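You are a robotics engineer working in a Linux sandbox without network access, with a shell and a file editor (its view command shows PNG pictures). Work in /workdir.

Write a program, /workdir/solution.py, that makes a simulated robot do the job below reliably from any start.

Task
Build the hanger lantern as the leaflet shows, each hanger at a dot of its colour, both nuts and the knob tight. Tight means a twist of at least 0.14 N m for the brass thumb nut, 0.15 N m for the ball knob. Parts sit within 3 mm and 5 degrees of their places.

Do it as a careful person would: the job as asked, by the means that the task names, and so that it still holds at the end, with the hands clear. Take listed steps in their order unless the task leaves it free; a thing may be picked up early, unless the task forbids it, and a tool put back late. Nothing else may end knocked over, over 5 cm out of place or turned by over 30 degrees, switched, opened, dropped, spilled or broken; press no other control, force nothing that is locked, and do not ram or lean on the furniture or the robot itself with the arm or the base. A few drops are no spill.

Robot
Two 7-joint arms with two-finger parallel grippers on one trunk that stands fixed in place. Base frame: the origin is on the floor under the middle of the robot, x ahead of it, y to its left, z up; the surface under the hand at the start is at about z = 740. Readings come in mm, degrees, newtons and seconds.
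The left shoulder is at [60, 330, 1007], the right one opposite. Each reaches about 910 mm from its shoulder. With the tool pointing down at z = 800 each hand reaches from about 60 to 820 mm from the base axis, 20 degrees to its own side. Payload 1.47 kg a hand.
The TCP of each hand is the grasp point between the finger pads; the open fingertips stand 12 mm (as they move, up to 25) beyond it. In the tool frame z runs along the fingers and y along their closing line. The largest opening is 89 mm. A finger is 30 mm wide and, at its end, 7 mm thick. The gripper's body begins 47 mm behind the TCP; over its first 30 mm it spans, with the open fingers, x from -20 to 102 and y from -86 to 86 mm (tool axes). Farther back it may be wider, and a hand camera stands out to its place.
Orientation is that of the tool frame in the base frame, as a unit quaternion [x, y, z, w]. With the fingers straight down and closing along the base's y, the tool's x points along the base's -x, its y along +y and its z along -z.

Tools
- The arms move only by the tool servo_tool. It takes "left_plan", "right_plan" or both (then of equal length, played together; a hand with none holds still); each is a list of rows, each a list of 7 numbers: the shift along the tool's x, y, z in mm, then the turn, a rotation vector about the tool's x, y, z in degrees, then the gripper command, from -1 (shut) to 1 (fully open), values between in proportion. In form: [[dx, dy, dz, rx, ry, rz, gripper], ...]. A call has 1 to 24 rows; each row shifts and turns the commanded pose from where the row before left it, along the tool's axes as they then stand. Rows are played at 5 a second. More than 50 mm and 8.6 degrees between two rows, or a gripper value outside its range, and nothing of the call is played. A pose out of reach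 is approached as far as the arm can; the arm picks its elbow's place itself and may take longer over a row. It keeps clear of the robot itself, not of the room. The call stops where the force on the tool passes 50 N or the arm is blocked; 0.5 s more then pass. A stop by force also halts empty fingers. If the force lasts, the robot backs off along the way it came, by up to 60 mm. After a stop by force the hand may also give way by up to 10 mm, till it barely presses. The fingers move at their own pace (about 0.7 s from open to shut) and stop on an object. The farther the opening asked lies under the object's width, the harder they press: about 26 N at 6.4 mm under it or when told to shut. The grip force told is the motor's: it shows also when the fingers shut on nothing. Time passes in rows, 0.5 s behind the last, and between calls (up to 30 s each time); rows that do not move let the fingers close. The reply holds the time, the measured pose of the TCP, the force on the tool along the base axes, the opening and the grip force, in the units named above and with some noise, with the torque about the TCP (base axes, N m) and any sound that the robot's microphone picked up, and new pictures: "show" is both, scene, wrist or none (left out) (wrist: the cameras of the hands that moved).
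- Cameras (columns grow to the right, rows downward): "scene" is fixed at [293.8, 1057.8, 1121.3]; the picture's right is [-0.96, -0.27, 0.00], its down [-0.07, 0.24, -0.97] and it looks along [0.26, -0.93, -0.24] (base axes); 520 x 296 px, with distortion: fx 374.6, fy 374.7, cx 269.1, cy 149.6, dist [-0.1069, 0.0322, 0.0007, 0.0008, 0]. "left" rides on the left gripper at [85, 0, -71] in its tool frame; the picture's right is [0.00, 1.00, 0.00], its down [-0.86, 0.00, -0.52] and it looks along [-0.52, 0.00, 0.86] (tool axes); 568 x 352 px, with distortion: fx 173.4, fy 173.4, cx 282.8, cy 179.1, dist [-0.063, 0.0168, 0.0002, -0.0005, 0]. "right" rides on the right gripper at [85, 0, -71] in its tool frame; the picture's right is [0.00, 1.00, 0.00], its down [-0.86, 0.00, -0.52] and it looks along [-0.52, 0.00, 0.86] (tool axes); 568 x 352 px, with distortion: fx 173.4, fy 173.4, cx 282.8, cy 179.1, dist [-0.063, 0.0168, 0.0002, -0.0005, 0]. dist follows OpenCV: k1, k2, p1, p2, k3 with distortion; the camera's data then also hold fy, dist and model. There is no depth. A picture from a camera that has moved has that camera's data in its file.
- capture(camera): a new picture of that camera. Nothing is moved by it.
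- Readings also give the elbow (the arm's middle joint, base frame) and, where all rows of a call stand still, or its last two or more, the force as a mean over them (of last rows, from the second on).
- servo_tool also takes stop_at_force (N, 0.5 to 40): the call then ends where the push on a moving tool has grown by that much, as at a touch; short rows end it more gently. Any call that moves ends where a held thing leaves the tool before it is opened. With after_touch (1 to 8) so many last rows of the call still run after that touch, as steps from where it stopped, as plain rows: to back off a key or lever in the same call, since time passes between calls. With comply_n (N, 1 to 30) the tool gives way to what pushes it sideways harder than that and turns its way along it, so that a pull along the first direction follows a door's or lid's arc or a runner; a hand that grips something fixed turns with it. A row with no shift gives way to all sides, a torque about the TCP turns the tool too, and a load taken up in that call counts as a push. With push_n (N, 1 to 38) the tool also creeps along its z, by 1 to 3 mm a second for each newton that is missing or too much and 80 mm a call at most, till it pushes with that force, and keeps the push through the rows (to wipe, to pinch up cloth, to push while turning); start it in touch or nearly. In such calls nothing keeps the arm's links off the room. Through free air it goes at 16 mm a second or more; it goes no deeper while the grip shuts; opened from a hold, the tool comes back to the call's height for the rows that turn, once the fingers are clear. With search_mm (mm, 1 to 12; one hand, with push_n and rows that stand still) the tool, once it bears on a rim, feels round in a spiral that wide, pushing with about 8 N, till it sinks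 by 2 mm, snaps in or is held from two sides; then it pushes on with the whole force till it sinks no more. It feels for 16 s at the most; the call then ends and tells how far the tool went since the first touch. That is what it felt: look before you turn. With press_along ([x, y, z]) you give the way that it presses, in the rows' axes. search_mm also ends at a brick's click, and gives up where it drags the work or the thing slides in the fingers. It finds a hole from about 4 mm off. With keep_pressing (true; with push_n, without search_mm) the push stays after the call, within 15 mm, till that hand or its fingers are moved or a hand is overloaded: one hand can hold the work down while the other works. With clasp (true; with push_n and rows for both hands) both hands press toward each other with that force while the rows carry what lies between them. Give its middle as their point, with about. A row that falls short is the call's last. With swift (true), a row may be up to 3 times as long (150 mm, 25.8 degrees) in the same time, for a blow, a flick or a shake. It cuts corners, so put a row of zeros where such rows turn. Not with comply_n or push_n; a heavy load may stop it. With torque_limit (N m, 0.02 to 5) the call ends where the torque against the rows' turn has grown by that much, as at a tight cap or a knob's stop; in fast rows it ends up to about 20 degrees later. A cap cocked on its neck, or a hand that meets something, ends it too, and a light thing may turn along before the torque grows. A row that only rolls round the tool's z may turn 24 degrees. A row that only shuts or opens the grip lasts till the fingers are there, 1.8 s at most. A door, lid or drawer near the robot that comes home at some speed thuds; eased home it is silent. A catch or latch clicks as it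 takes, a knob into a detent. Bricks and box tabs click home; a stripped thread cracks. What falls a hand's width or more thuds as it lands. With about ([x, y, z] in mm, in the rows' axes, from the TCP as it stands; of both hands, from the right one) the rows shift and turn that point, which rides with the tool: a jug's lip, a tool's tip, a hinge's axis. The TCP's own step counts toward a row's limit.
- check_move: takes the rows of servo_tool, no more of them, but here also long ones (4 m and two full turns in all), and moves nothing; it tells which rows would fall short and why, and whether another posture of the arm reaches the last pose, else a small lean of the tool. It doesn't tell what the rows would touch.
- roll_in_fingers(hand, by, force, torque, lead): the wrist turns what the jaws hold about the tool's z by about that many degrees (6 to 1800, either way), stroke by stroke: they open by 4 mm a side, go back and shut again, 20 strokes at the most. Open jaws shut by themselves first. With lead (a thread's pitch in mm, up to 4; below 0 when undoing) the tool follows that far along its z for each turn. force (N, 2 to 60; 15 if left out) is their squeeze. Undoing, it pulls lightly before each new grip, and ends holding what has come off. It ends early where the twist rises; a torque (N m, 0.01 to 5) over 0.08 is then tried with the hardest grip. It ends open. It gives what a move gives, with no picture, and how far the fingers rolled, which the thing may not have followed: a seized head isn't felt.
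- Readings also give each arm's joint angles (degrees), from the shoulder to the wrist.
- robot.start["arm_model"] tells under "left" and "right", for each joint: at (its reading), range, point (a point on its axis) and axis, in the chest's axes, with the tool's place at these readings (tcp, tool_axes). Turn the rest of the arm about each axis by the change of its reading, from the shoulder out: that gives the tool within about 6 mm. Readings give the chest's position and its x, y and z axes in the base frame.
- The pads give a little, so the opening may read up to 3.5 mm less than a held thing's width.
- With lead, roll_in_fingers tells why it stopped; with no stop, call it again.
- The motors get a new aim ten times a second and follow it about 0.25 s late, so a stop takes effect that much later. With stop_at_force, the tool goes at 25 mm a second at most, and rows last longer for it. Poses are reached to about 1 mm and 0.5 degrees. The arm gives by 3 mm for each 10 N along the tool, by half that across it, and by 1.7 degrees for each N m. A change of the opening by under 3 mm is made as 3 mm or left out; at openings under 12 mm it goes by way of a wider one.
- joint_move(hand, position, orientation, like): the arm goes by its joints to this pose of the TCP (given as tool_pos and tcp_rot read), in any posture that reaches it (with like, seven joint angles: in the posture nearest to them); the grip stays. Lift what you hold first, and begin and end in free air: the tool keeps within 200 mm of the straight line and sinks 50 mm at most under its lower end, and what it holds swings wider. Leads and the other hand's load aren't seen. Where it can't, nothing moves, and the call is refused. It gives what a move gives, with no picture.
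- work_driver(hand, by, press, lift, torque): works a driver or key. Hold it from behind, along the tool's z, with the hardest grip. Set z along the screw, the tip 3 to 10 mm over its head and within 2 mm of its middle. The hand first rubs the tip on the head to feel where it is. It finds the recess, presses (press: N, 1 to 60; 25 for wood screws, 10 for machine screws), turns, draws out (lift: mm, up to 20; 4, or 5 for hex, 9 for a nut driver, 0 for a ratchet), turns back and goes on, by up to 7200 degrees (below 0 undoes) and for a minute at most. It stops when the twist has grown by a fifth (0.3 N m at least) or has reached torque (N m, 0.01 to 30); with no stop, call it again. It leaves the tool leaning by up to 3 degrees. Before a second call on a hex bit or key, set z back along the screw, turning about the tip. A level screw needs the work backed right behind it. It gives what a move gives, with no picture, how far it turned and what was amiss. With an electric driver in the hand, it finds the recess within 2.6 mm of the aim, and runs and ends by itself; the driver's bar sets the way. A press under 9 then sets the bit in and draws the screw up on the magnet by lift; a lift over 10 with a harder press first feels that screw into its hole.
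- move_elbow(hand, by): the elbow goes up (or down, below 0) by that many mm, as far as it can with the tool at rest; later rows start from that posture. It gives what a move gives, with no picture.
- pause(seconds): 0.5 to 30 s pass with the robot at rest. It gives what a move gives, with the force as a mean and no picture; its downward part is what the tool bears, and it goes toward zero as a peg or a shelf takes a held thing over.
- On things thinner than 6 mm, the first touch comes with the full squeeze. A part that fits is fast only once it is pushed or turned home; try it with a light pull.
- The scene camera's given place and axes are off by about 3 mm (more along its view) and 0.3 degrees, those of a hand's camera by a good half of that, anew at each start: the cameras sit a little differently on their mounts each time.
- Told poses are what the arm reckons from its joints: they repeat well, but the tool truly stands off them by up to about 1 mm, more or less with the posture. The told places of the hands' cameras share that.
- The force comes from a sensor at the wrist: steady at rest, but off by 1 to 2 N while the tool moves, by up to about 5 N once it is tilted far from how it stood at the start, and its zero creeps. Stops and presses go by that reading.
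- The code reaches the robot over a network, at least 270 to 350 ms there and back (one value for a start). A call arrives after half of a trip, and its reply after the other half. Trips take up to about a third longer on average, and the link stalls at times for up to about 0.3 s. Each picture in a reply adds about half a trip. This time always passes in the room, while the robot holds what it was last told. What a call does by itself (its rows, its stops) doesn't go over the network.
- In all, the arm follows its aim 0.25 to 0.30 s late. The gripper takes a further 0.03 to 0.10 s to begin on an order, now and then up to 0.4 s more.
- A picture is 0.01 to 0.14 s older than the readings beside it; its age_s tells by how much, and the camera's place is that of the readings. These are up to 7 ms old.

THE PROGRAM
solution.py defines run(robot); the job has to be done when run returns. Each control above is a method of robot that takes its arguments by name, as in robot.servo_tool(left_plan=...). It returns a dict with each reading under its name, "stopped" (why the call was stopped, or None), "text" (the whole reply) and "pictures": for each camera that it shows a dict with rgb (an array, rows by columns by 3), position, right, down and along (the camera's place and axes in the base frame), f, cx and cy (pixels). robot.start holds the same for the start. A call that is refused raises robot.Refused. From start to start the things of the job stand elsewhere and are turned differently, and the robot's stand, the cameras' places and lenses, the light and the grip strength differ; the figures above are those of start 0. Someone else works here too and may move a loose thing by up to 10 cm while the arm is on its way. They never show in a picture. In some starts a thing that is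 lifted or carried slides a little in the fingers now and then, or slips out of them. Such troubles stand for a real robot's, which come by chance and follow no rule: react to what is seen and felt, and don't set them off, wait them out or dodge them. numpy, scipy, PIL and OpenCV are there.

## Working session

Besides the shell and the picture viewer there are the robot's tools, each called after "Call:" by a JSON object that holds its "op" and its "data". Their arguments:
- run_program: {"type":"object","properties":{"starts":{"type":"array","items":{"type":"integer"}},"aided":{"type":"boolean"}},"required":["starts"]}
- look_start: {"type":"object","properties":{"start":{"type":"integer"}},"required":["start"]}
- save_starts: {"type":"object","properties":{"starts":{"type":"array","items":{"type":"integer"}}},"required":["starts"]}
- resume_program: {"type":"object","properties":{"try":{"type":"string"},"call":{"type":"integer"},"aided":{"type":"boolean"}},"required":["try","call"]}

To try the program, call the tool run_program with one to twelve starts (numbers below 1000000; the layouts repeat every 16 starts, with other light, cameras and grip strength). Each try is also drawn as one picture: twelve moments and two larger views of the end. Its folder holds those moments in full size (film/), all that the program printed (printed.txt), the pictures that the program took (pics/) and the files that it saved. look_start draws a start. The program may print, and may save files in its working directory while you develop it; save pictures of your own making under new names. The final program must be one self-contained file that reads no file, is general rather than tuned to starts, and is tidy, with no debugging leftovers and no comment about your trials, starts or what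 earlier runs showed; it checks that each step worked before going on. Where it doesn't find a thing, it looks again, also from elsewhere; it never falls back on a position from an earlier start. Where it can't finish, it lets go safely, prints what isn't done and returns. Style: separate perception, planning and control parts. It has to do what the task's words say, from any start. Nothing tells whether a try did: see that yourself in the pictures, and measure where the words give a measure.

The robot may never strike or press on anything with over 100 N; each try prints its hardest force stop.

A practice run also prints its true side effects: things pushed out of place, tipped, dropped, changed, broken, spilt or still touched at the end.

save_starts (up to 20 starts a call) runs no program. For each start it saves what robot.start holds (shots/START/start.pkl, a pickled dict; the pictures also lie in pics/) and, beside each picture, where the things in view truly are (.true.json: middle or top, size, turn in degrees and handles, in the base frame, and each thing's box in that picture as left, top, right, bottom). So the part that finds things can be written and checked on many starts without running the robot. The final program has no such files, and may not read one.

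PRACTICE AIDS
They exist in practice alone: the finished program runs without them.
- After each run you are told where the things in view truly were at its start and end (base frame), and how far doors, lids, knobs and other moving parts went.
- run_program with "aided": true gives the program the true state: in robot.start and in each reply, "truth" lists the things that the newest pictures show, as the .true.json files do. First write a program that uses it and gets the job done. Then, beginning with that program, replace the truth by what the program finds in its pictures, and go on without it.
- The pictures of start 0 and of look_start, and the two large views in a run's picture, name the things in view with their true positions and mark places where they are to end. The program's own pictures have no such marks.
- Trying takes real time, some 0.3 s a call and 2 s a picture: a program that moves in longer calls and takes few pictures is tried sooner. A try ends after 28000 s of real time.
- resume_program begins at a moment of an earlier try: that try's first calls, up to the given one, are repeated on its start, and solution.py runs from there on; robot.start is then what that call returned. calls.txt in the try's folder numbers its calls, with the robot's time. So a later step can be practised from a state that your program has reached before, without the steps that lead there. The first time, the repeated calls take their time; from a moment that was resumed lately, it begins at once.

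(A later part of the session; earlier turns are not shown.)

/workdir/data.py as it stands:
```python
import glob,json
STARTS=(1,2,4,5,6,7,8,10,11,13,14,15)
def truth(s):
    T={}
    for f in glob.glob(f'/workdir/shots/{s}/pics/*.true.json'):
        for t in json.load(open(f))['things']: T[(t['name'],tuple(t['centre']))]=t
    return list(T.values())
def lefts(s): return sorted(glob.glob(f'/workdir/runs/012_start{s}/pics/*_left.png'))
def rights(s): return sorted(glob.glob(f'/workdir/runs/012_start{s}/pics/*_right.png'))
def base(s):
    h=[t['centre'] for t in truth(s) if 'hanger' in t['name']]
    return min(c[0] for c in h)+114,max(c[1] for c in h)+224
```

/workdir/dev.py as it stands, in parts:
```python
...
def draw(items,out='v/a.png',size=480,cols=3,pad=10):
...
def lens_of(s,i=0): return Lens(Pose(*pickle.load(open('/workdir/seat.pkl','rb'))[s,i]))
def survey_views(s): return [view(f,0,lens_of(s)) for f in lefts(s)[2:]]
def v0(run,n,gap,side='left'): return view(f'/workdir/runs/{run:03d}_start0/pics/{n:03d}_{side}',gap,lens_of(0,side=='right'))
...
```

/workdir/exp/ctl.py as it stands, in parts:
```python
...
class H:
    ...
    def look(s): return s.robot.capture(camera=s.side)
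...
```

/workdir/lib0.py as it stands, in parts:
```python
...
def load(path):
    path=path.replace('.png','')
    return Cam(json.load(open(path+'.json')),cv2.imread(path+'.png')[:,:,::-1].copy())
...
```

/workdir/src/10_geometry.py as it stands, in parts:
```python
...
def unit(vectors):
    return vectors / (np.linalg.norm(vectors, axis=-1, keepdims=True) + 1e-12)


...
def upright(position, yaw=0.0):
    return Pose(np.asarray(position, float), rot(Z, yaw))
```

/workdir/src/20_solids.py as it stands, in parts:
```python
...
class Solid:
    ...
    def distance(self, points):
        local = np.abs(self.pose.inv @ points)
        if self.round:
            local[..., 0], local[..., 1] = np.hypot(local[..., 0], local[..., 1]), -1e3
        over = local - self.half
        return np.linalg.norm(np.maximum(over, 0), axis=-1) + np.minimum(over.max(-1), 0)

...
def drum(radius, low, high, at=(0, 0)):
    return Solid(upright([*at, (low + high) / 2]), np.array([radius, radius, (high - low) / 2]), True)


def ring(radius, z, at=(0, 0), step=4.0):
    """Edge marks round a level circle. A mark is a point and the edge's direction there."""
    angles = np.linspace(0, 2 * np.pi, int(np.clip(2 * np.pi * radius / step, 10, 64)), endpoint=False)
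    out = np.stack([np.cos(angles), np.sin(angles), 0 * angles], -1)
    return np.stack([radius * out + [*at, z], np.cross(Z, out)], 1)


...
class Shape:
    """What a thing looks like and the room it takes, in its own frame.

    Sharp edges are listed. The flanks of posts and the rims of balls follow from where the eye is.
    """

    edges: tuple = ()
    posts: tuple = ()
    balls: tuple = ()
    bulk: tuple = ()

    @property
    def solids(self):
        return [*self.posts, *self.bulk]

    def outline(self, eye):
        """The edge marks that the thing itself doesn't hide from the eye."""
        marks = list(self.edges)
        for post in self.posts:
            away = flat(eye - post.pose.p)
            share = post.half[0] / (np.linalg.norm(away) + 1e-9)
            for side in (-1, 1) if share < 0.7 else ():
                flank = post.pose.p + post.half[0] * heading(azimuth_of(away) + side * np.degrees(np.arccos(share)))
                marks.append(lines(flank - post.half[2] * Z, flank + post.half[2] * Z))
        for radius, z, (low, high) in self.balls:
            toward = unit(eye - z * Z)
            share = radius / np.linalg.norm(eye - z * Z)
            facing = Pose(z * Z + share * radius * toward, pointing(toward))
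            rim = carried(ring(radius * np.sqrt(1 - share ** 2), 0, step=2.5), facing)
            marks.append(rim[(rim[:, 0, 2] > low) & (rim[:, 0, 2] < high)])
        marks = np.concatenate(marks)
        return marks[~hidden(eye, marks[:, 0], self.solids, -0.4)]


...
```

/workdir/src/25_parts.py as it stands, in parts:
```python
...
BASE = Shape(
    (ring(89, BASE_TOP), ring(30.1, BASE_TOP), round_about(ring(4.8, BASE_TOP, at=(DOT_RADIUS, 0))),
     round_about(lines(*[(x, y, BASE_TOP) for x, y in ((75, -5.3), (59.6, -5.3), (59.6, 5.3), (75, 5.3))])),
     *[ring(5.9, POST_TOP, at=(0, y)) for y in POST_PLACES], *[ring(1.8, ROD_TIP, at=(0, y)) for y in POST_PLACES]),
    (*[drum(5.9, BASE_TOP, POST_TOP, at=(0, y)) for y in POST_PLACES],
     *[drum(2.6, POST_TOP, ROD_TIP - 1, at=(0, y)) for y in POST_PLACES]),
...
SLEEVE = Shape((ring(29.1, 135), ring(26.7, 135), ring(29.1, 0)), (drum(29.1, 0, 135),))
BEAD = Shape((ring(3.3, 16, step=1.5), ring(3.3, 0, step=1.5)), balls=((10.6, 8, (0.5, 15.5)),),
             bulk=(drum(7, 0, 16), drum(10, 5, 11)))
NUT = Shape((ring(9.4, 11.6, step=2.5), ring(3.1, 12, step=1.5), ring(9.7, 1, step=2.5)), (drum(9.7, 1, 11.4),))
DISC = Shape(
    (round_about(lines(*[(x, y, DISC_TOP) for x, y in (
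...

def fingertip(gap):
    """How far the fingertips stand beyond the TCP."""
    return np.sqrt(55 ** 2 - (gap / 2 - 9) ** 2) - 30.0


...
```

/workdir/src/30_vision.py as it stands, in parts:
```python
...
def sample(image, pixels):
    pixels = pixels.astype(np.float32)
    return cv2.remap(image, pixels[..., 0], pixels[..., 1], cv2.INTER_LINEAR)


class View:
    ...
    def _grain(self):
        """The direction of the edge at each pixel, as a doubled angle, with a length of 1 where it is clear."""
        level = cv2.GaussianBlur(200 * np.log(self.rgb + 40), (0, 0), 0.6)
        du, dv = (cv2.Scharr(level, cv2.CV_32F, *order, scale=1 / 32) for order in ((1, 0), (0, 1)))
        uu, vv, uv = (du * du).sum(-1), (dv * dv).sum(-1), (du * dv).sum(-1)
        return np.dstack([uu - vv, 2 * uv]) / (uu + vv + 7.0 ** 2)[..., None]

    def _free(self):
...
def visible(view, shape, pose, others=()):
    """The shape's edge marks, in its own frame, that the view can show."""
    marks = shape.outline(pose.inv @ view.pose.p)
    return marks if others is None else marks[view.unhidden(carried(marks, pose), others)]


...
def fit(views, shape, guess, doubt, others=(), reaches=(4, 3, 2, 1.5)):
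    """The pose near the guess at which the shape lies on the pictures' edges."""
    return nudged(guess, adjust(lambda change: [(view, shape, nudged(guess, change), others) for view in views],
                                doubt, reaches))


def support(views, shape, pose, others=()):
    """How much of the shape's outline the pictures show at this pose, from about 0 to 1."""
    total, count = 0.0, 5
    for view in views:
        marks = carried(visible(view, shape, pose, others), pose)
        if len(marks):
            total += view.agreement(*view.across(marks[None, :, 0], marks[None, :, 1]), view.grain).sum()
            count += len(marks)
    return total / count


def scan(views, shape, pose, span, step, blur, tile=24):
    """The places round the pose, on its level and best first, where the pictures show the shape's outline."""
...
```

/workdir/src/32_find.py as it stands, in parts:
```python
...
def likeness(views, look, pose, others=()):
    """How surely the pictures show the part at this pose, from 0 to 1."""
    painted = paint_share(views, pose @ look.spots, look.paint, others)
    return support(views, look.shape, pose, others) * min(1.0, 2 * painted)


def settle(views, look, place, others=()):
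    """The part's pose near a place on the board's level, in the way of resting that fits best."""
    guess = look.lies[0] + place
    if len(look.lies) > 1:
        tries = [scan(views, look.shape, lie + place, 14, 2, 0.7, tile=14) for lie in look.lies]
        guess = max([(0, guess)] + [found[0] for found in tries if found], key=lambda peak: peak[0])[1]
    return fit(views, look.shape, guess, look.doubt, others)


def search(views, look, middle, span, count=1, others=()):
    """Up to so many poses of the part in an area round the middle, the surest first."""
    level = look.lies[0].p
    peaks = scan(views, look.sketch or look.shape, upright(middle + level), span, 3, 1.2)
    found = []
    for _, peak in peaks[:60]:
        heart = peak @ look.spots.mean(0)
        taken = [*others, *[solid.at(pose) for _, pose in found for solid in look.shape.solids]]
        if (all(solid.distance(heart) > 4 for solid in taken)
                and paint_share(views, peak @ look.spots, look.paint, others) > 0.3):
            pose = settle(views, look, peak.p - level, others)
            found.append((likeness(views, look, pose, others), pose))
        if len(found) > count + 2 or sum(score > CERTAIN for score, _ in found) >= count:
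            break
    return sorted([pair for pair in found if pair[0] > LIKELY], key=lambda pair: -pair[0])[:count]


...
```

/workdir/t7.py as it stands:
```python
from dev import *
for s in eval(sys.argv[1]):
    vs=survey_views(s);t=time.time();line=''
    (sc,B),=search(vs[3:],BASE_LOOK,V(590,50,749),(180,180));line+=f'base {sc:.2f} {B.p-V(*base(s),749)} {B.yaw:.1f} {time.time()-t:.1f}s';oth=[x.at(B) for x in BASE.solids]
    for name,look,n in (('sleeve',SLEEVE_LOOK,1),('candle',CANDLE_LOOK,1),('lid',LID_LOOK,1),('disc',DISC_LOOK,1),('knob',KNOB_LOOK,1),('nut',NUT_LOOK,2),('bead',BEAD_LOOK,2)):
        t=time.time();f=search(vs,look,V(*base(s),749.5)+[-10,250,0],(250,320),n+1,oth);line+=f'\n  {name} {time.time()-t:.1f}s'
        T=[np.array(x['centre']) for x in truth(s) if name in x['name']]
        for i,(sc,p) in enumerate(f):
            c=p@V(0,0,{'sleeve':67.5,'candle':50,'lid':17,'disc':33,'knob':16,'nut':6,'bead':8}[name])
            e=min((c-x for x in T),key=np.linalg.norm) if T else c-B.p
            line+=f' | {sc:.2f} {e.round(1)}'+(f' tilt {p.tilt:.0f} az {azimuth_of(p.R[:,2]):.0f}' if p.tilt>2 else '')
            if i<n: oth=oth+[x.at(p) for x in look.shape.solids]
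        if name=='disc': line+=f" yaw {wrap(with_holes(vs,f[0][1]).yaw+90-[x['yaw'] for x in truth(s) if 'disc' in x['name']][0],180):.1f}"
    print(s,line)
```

```bash
cd /workdir && python - <<'E'
s=open('/workdir/src/32_find.py').read()
s=s.replace("solid.distance(heart) > 4","solid.distance(heart) > 7")
s=s.replace('''            pose = settle(views, look, peak.p - level, others)
            found.append((likeness(views, look, pose, others), pose))
''','''            pose = settle(views, look, peak.p - level, others)
            apart = all(solid.distance(pose @ look.spots.mean(0)) > 7 for solid in taken)
            found.append((apart * likeness(views, look, pose, others), pose))
''')
open('/workdir/src/32_find.py','w').write(s)
s=open('/workdir/src/30_vision.py').read()
s=s.replace("total, count = 0.0, 5","total, count = 0.0, 12")
open('/workdir/src/30_vision.py','w').write(s)
s=open('/workdir/src/25_parts.py').read()
s=s.replace('''

def fingertip''','''JIG = [box((91, 105), (-52, 52), (0, 16)).at(upright(0 * Z, yaw)) for yaw in (0, 90, 180, 270)]
RAILS = [box((x - 6, x + 6), (268, 430), (0, 8)) for x in (-135, -65)]


def fingertip''')
open('/workdir/src/25_parts.py','w').write(s)
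s=open('/workdir/t7.py').read()
s=s.replace("for x in BASE.solids]","for x in BASE.solids+JIG+RAILS]").replace("for s in eval","out=[]\nfor s in eval").replace("            if i<n:","            if name=='bead' and (i==2 or sc<.65): out+=[(v,[(BEAD,p,oth)]) for v in vs if len(visible(v,BEAD,p,oth))>3][:4]\n            if i<n:")
s=s.replace("line+=f'\\n  {name} {time.time()-t:.1f}s'","line+=f' ;{name}'").replace("line+=f' | {sc:.2f} {e.round(1)}'+","line+=f' {sc:.2f}'+(f'{e.round(0)}' if np.linalg.norm(e)>2 and name!='knob' and (i<n or name=='bead') else '')+")
s+="draw(out,size=180,cols=10,pad=14)\n"
open('/workdir/t7.py','w').write(s)
E
time python t7.py STARTS | sed 's/tilt/t/g'
```

```text
1 base 0.80 [0.53 1.64 0.44] 0.1 1.0s ;sleeve 0.78 0.29 ;candle 0.68 0.29 ;lid 0.73 0.16 t 3 az 75 ;disc 0.68 0.13 t 11 az -139 yaw 0.1 ;knob 0.79 ;nut 0.75 0.69 0.14 ;bead 0.79 0.78 0.35[-19. 251. -11.] t 90 az -0
2 base 0.82 [ 0.75  1.3  -0.06] -0.0 1.0s ;sleeve 0.82 0.25 ;candle 0.79 0.31 ;lid 0.77 0.13 t 4 az 168 ;disc 0.80 0.20 t 7 az -40 yaw -0.5 ;knob 0.82 ;nut 0.75 0.70 0.12 ;bead 0.74 0.74 0.36[ -43. -108.    3.] t 90 az -0
4 base 0.80 [1.11 0.58 0.96] -0.1 0.9s ;sleeve 0.78 0.26 ;candle 0.75 0.17 ;lid 0.75[ 3.  0. -1.] 0.20 ;disc 0.69 0.15 yaw -0.1 ;knob 0.77 ;nut 0.70 0.69 ;bead 0.79 0.70 0.35[-84.  54.  -1.] t 90 az 20
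5 base 0.80 [-0.19  1.6   0.13] -0.0 1.1s ;sleeve 0.76 0.39 ;candle 0.67 0.33 ;lid 0.73 0.21 t 3 az -47 ;disc 0.80 t 9 az 180 0.13 t 10 az 146 yaw 0.5 ;knob 0.80 ;nut 0.71 0.65 0.12 ;bead 0.54[-0. -0. -4.] t 90 az -0 0.44[-2. -5. -9.] t 90 az 0 0.42[ 80. -57.   0.] t 90 az 140
6 base 0.80 [0.02 1.48 0.07] 0.1 1.0s ;sleeve 0.79 0.30 ;candle 0.72 0.39 ;lid 0.74 0.19 ;disc 0.71 0.14 t 14 az -133 yaw -0.1 ;knob 0.80 ;nut 0.71 0.71 0.11 ;bead 0.72 0.33[-2.  2. -1.] t 90 az 100 0.30[-87.  81.  -4.] t 90 az 120
7 base 0.82 [0.16 1.23 0.66] -0.1 1.1s ;sleeve 0.80 0.26 ;candle 0.71 0.19 ;lid 0.74 0.14 t 5 az -25 ;disc 0.69 0.18 t 13 az 37 yaw -0.1 ;knob 0.81 ;nut 0.72 0.70 0.12 ;bead 0.78 0.75 0.41[-58. -50.  -5.] t 90 az 160
8 base 0.79 [-0.19  2.12 -0.11] 0.0 1.0s ;sleeve 0.78 0.31 ;candle 0.66 0.28 ;lid 0.72 0.15 t 3 az -85 ;disc 0.66 0.15 t 10 az -92 yaw 0.0 ;knob 0.78 ;nut 0.75 0.73 0.13 ;bead 0.75 0.47[0. 2. 3.] t 90 az -0 0.45[ -16. -125.   -1.] t 90 az -0
10 base 0.80 [0.41 2.29 0.65] 0.0 0.9s ;sleeve 0.80 0.25 ;candle 0.70 0.20 ;lid 0.72 0.14 t 4 az 131 ;disc 0.78 0.15 yaw 0.1 ;knob 0.79 ;nut 0.73 0.68 0.12 ;bead 0.81 0.78 0.42[-102.   90.    5.] t 90 az 100
11 base 0.81 [0.47 0.88 0.85] -0.1 0.8s ;sleeve 0.79 0.27 ;candle 0.74 0.18 ;lid 0.72 0.15 ;disc 0.45 t 9 az 179 0.16 t 17 az -150 yaw 35.2 ;knob 0.81 ;nut 0.72 0.70 ;bead 0.50[ 2.  1. -1.] t 90 az 20 0.40[ 0. -4. -4.] t 90 az 100 0.31[-24. 122.  -8.] t 90 az -0
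13 base 0.81 [ 0.08  2.33 -0.15] 0.1 0.8s ;sleeve 0.80 0.26 ;candle 0.75 0.24 ;lid 0.74 0.19 t 4 az -95 ;disc 0.78 t 13 az 90 0.14 t 11 az 145 yaw -1.0 ;knob 0.82 ;nut 0.72 0.68 ;bead 0.79 0.75 0.39[-119.   86.   -5.] t 90 az -0
14 base 0.81 [0.62 1.68 0.42] 0.1 0.9s ;sleeve 0.73 0.26 ;candle 0.63 0.33 ;lid 0.73 0.17 t 2 az 45 ;disc 0.74 0.14 t 13 az -129 yaw 0.2 ;knob 0.80 ;nut 0.69 0.58 0.26 ;bead 0.78 0.75 0.41[-27. -76.  -3.] t 90 az 100
15 base 0.80 [0.31 1.18 1.01] -0.0 0.9s ;sleeve 0.79 0.29 ;candle 0.67 0.30 ;lid 0.73 0.15 ;disc 0.80 0.15 t 10 az -102 yaw 0.1 ;knob 0.80 ;nut 0.72 0.65 0.11 ;bead 0.79 0.77 0.34[219.  65. -11.] t 90 az 100
real	2m46.245s
user	2m40.444s
sys	0m0.215s
```

View /workdir/v/a.png

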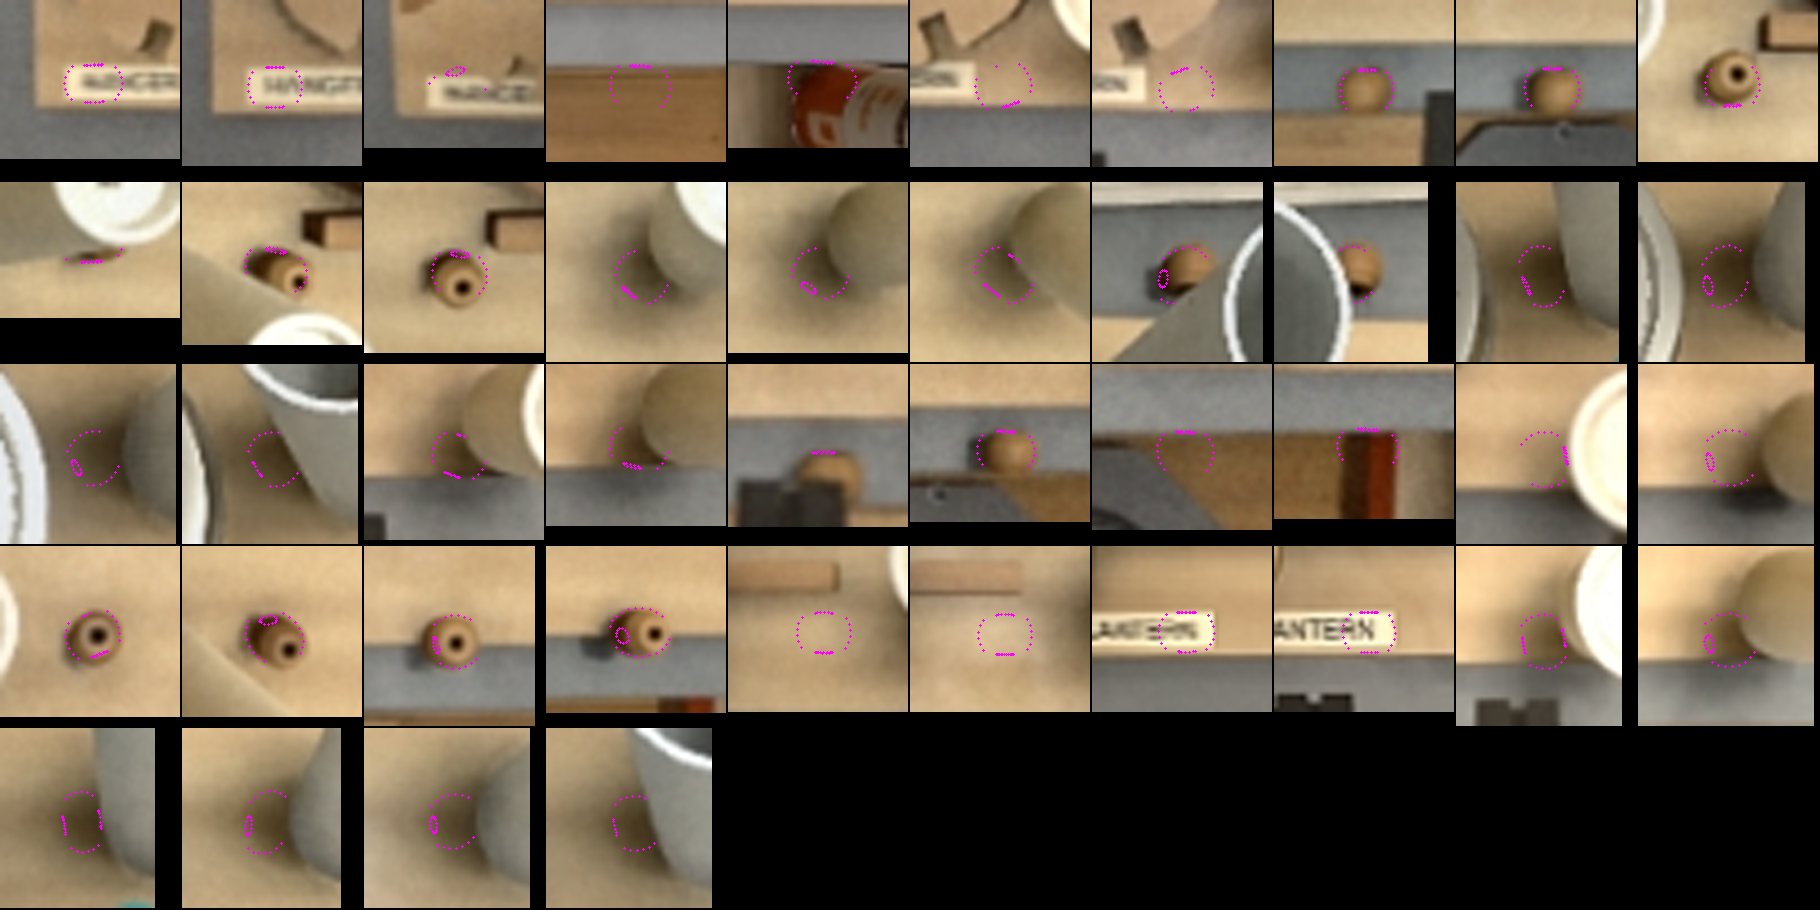

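```bash
cd /workdir && python - <<'E'
s=open('/workdir/src/30_vision.py').read()
s=s.replace('''        return np.dstack([uu - vv, 2 * uv]) / (uu + vv + 7.0 ** 2)[..., None]
''','''        angle = np.arctan2(2 * uv, uu - vv) / 2
        pixels, aside = np.dstack(np.indices(uu.shape)[::-1]), 2.5 * np.dstack([np.cos(angle), np.sin(angle)])
        shading = np.minimum(sample(uu + vv, pixels + aside), sample(uu + vv, pixels - aside))
        return np.dstack([uu - vv, 2 * uv]) / (uu + vv + 4 * shading + 7.0 ** 2)[..., None]
''').replace('with a length of 1 where it is clear.','with a length of 1 where it is sharp.')
open('/workdir/src/30_vision.py','w').write(s)
s=open('/workdir/src/32_find.py').read()
a=s.index('    guess = look.lies[0] + place');b=s.index('def search')
s=s[:a]+'''    guesses = [look.lies[0] + place]
    if len(look.lies) > 1:
        tries = [scan(views, look.shape, lie + place, 12, 1.5, 0.6, tile=16)[:1] for lie in look.lies]
        guesses = [pose for _, pose in tries[0] + sorted(sum(tries[1:], []), key=lambda peak: -peak[0])[:3]] or guesses
    poses = [fit(views, look.shape, guess, look.doubt, others) for guess in guesses]
    return max(poses, key=lambda pose: support(views, look.shape, pose, others))


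'''+s[b:]
open('/workdir/src/32_find.py','w').write(s)
E
time python t7.py "(1,2,5,6,7,8,11,14)" | sed 's/tilt/t/g'
```

```text
1 base 0.70 [0.53 1.64 0.44] 0.1 1.7s ;sleeve 0.59 0.24 ;candle 0.52 0.25 ;lid 0.56 0.16 t 3 az 167 ;disc 0.60 0.11 t 6 az -48 yaw 0.1 ;knob 0.61 ;nut 0.51 0.50 0.12 ;bead 0.59 0.58 0.28[-19. 251. -11.] t 90 az -0
2 base 0.73 [ 0.75  1.3  -0.06] -0.0 1.8s ;sleeve 0.68 0.21 ;candle 0.58 0.25 ;lid 0.63 ;disc 0.72 0.15 t 7 az -37 yaw -0.5 ;knob 0.64 ;nut 0.52 0.49 ;bead 0.57 0.57 0.44[ -44. -162.   -6.] t 90 az -0
5 base 0.71 [-0.19  1.61  0.13] -0.1 1.6s ;sleeve 0.58 0.24 ;candle 0.52 0.20 ;lid 0.57 0.15 t 5 az -23 ;disc 0.71 t 9 az 180 0.11 t 10 az 148 yaw 0.5 ;knob 0.64 ;nut 0.47 0.44 0.10 ;bead 0.50 0.39[-109.  -13.   -8.] t 90 az -0 0.36[-0. -0. -3.] t 90 az -0
6 base 0.72 [0.02 1.48 0.07] 0.1 1.4s ;sleeve 0.64 0.25 ;candle 0.55 0.20 ;lid 0.58 0.14 ;disc 0.64 0.12 t 13 az -8 yaw -0.1 ;knob 0.64 ;nut 0.47 0.47 ;bead 0.58 0.36[ 1. -0. -3.] 0.31[ -60. -104.    4.] t 90 az -0
7 base 0.72 [0.16 1.22 0.65] -0.1 1.7s ;sleeve 0.65 0.22 ;candle 0.54 0.12 ;lid 0.57 ;disc 0.62 0.16 t 13 az 76 yaw -0.1 ;knob 0.63 ;nut 0.50 0.48 0.11 ;bead 0.61 0.53 0.41[-55. 226. -12.] t 90 az -0
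8 base 0.70 [-0.19  2.11 -0.12] 0.0 1.7s ;sleeve 0.59 0.26 ;candle 0.50 0.18 ;lid 0.54 0.10 ;disc 0.58 0.11 t 10 az 29 yaw 0.0 ;knob 0.57 ;nut 0.54 0.48 0.10 ;bead 0.56 0.41[ -15. -119.    7.] t 90 az 0 0.32[ -16. -191.    1.] t 90 az -0
11 base 0.72 [0.47 0.87 0.85] -0.1 1.4s ;sleeve 0.62 0.24 ;candle 0.55 0.15 ;lid 0.56 0.10 ;disc 0.71 t 9 az 179 0.12 t 13 az -19 yaw 0.4 ;knob 0.63 ;nut 0.50 0.44 0.11 ;bead 0.56 0.45 0.38[-34. -21.   1.] t 90 az -0
14 base 0.73 [0.63 1.68 0.42] 0.1 1.5s ;sleeve 0.56 0.22 ;candle 0.48 0.24 ;lid 0.58 0.15 t 2 az 39 ;disc 0.66 0.11 t 6 az 69 yaw 0.3 ;knob 0.62 ;nut 0.49 0.39 0.25 ;bead 0.60 0.58 0.40[-95.  -8.  -1.] t 90 az 0
real	2m28.370s
user	2m24.361s
sys	0m0.201s
```

```bash
cd /workdir && python - <<'E'
s=open('/workdir/src/20_solids.py').read()
s=s.replace('''    Sharp edges are listed. The flanks of posts and the rims of balls follow from where the eye is.
''','''    Sharp edges are listed. The flanks of posts, the rims of balls (radius, height, from and to which height) and
    the mouths of a bore (radius, height, facing up or down) follow from where the eye is.
''').replace('''    balls: tuple = ()
''','''    balls: tuple = ()
    mouths: tuple = ()
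''').replace('''        marks = np.concatenate(marks)
        return marks[~hidden''','''        marks += [ring(radius, z, step=1.5) for radius, z, way in self.mouths if way * unit(eye - z * Z)[2] > 0.25]
        marks = np.concatenate(marks)
        return marks[~hidden''')
open('/workdir/src/20_solids.py','w').write(s)
s=open('/workdir/src/25_parts.py').read()
a=s.index('BEAD = Shape');b=s.index('DISC = Shape')
s=s[:a]+'''BEAD = Shape(balls=((10.6, 8, (-1.5, 17.5)),), mouths=((3.3, 16, 1), (3.3, 0, -1)),
             bulk=(drum(6.5, 0, 16), drum(9.5, 5, 11)))
NUT = Shape((ring(9.4, 11.6, step=2.5), ring(9.7, 1, step=2.5)), (drum(9.7, 1, 11.4),), mouths=((3.1, 12, 1),))
'''+s[b:]
open('/workdir/src/25_parts.py','w').write(s)
s=open('/workdir/t7.py').read()
s=s.replace("sc<.65","sc<.45")
open('/workdir/t7.py','w').write(s)
E
time python t7.py "(2,5,6,7,8,11,14)" | sed 's/tilt/t/g; s/.*;nut/nut/'
```

```text
nut 0.52 0.49 ;bead 0.57 0.57 0.28[ -43. -156.    0.] t 90 az 20
nut 0.47 0.44 0.10 ;bead 0.51 0.36[-1.  2. -3.] t 90 az 120 0.31[291. -35.  -9.] t 90 az 40
nut 0.47 0.47 ;bead 0.58 0.37 t 90 az 60 0.25[  -9. -131.   -2.] t 90 az 40
nut 0.50 0.48 0.11 ;bead 0.61 0.53 0.29[-56. 223.   7.] t 90 az 100
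nut 0.54 0.48 0.10 ;bead 0.56 0.31[ -16. -124.    1.] t 90 az 20 0.29[ 281. -173.    2.] t 90 az 40
nut 0.50 0.44 0.11 ;bead 0.56 0.45 0.29[ 304. -112.    1.] t 90 az 40
nut 0.49 0.39 0.25 ;bead 0.61 0.58 0.30[297. -29.   3.] t 90 az 0
real	2m4.572s
user	2m2.939s
sys	0m0.119s
```

```bash
cd /workdir
cat runs/01[345]_start0/log.txt runs/00[89]_start0/printed.txt | grep -o " t [0-9.]* [A-Za-z].*" | sed 's/ t [0-9.]* //; s/[0-9.-]\+/N/g' | cut -c1-330 | sort | uniq -c | sort -rn | head -8; python - <<'E'
import pickle,numpy as np
np.set_printoptions(precision=0,suppress=True,linewidth=200)
s=pickle.load(open('shots/0/start.pkl','rb'))
for side in('left','right'):
    m=s['arm_model'][side];print(np.round(m['at']).tolist(),np.round(m['point']).astype(int).tolist(),np.round(m['axis'],1).tolist(),m['tcp'])
print([k for k in s]);print({k:v for k,v in s['pictures']['left'].items() if k!='rgb'})
E
grep -n "touch\|offset\|foot z" runs/013_start0/log.txt | cut -c1-200 | head -12
```

```text
     10 stopped in row N (right hand): the force on the tool changed by as much as was asked; the commanded pose now lies on the row's line, as far along as the tool got
      8 stopped in row N (left hand): the force on the tool changed by as much as was asked; the commanded pose now lies on the row's line, as far along as the tool got
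      4 fingers rolled: N strokes: N
      1 stopped in row N (left hand): the torque grew by the amount asked; the commanded pose is now the measured one
      1 fingers rolled: N strokes: N stopped: the grip shut on nothing
[29.0, -3.0, 2.0, 108.0, 0.0, 75.0, -148.0] [[60, 330, 0], [60, 330, 0], [45, 338, 292], [90, 311, 296], [389, 128, 284], [389, 128, 284], [454, 88, 187]] [[0.0, 0.0, -1.0], [0.5, 0.9, 0.0], [0.1, -0.0, -1.0], [0.5, 0.9, 0.0], [-0.8, 0.5, 0.3], [0.5, 0.9, -0.0], [0.0, 0.0, 1.0]] [453.6, 88.3, 37.4]
[64.0, -37.0, -37.0, 127.0, -22.0, 85.0, -145.0] [[60, -330, 0], [60, -330, 0], [-18, -490, 233], [24, -474, 258], [325, -297, 298], [325, -297, 298], [388, -253, 201]] [[0.0, 0.0, 1.0], [-0.9, 0.4, 0.0], [-0.3, -0.5, 0.8], [-0.5, 0.8, 0.4], [0.8, 0.6, -0.1], [-0.6, 0.8, 0.0], [0.0, 0.0, -1.0]] [387.9, -253.2, 51.3]
['stopped', 'text', 't', 'left_tool_pos', 'left_tcp_rot', 'left_force', 'left_torque', 'left_finger_gap', 'left_finger_force', 'left_joint angles', 'left_elbow', 'right_tool_pos', 'right_tcp_rot', 'right_force', 'right_torque', 'right_finger_gap', 'right_finger_force', 'right_joint angles', 'right_elbow', 'chest position', 'chest axes', 'pictures', 'arm_model']
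{'position': array([ 369.,   88., 1115.]), 'right': array([-0.,  1., -0.]), 'down': array([1., 0., 1.]), 'along': array([ 1.,  0., -1.]), 'f': 173.4, 'cx': 282.8, 'cy': 179.1, 'fy': 173.4, 'dist': array([-0.,  0.,  0., -0.,  0.]), 'model': 'radial', 'age_s': 0.041}
29:--- offset 0 0
31:r touch p [ 585.8  -61.3 1009.3] err [ 0.3  0.  -0. ] [ 0.3 -0.   0. ] F [ 0.1 -1.2  1.4] T [0.17, 0.08, 0.06] gap 15.9 q [20, 8, 8, 107, -4, 45, 7] t 280.9 stopped in row 12 (right hand): the forc
32:   foot z 751.8282901392049
35:--- offset 0 1
37:r touch p [ 586.5  -60.5 1009.3] err [ 0.1  0.4 -0. ] [ 0.3 -0.   0. ] F [ 0.7 -1.   1.1] T [0.16, 0.13, 0.07] gap 15.9 q [20, 8, 8, 107, -4, 45, 7] t 287.9 stopped in row 12 (right hand): the forc
38:   foot z 751.8282901392049
41:--- offset 0 -1
43:r touch p [ 584.8  -61.8 1015.8] err [ 0.2 -0.1 -0. ] [ 0.2 -0.3 -0.1] F [ 2.1 -0.8  0.8] T [0.14, 0.03, 0.04] gap 15.9 q [20, 7, 8, 107, -4, 46, 7] t 294.0 stopped in row 11 (right hand): the forc
44:   foot z 758.3604895696615
47:--- offset 0 2
49:r touch p [ 587.5  -60.5 1032.9] err [ 0.1  0.1 -0. ] [ 0.2 -0.2 -0. ] F [ 0.7 -1.1  0.6] T [0.19, 0.01, 0.07] gap 15.9 q [20, 7, 8, 104, -4, 48, 7] t 298.8 stopped in row 6 (right hand): the force
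50:   foot z 775.441030797652
```

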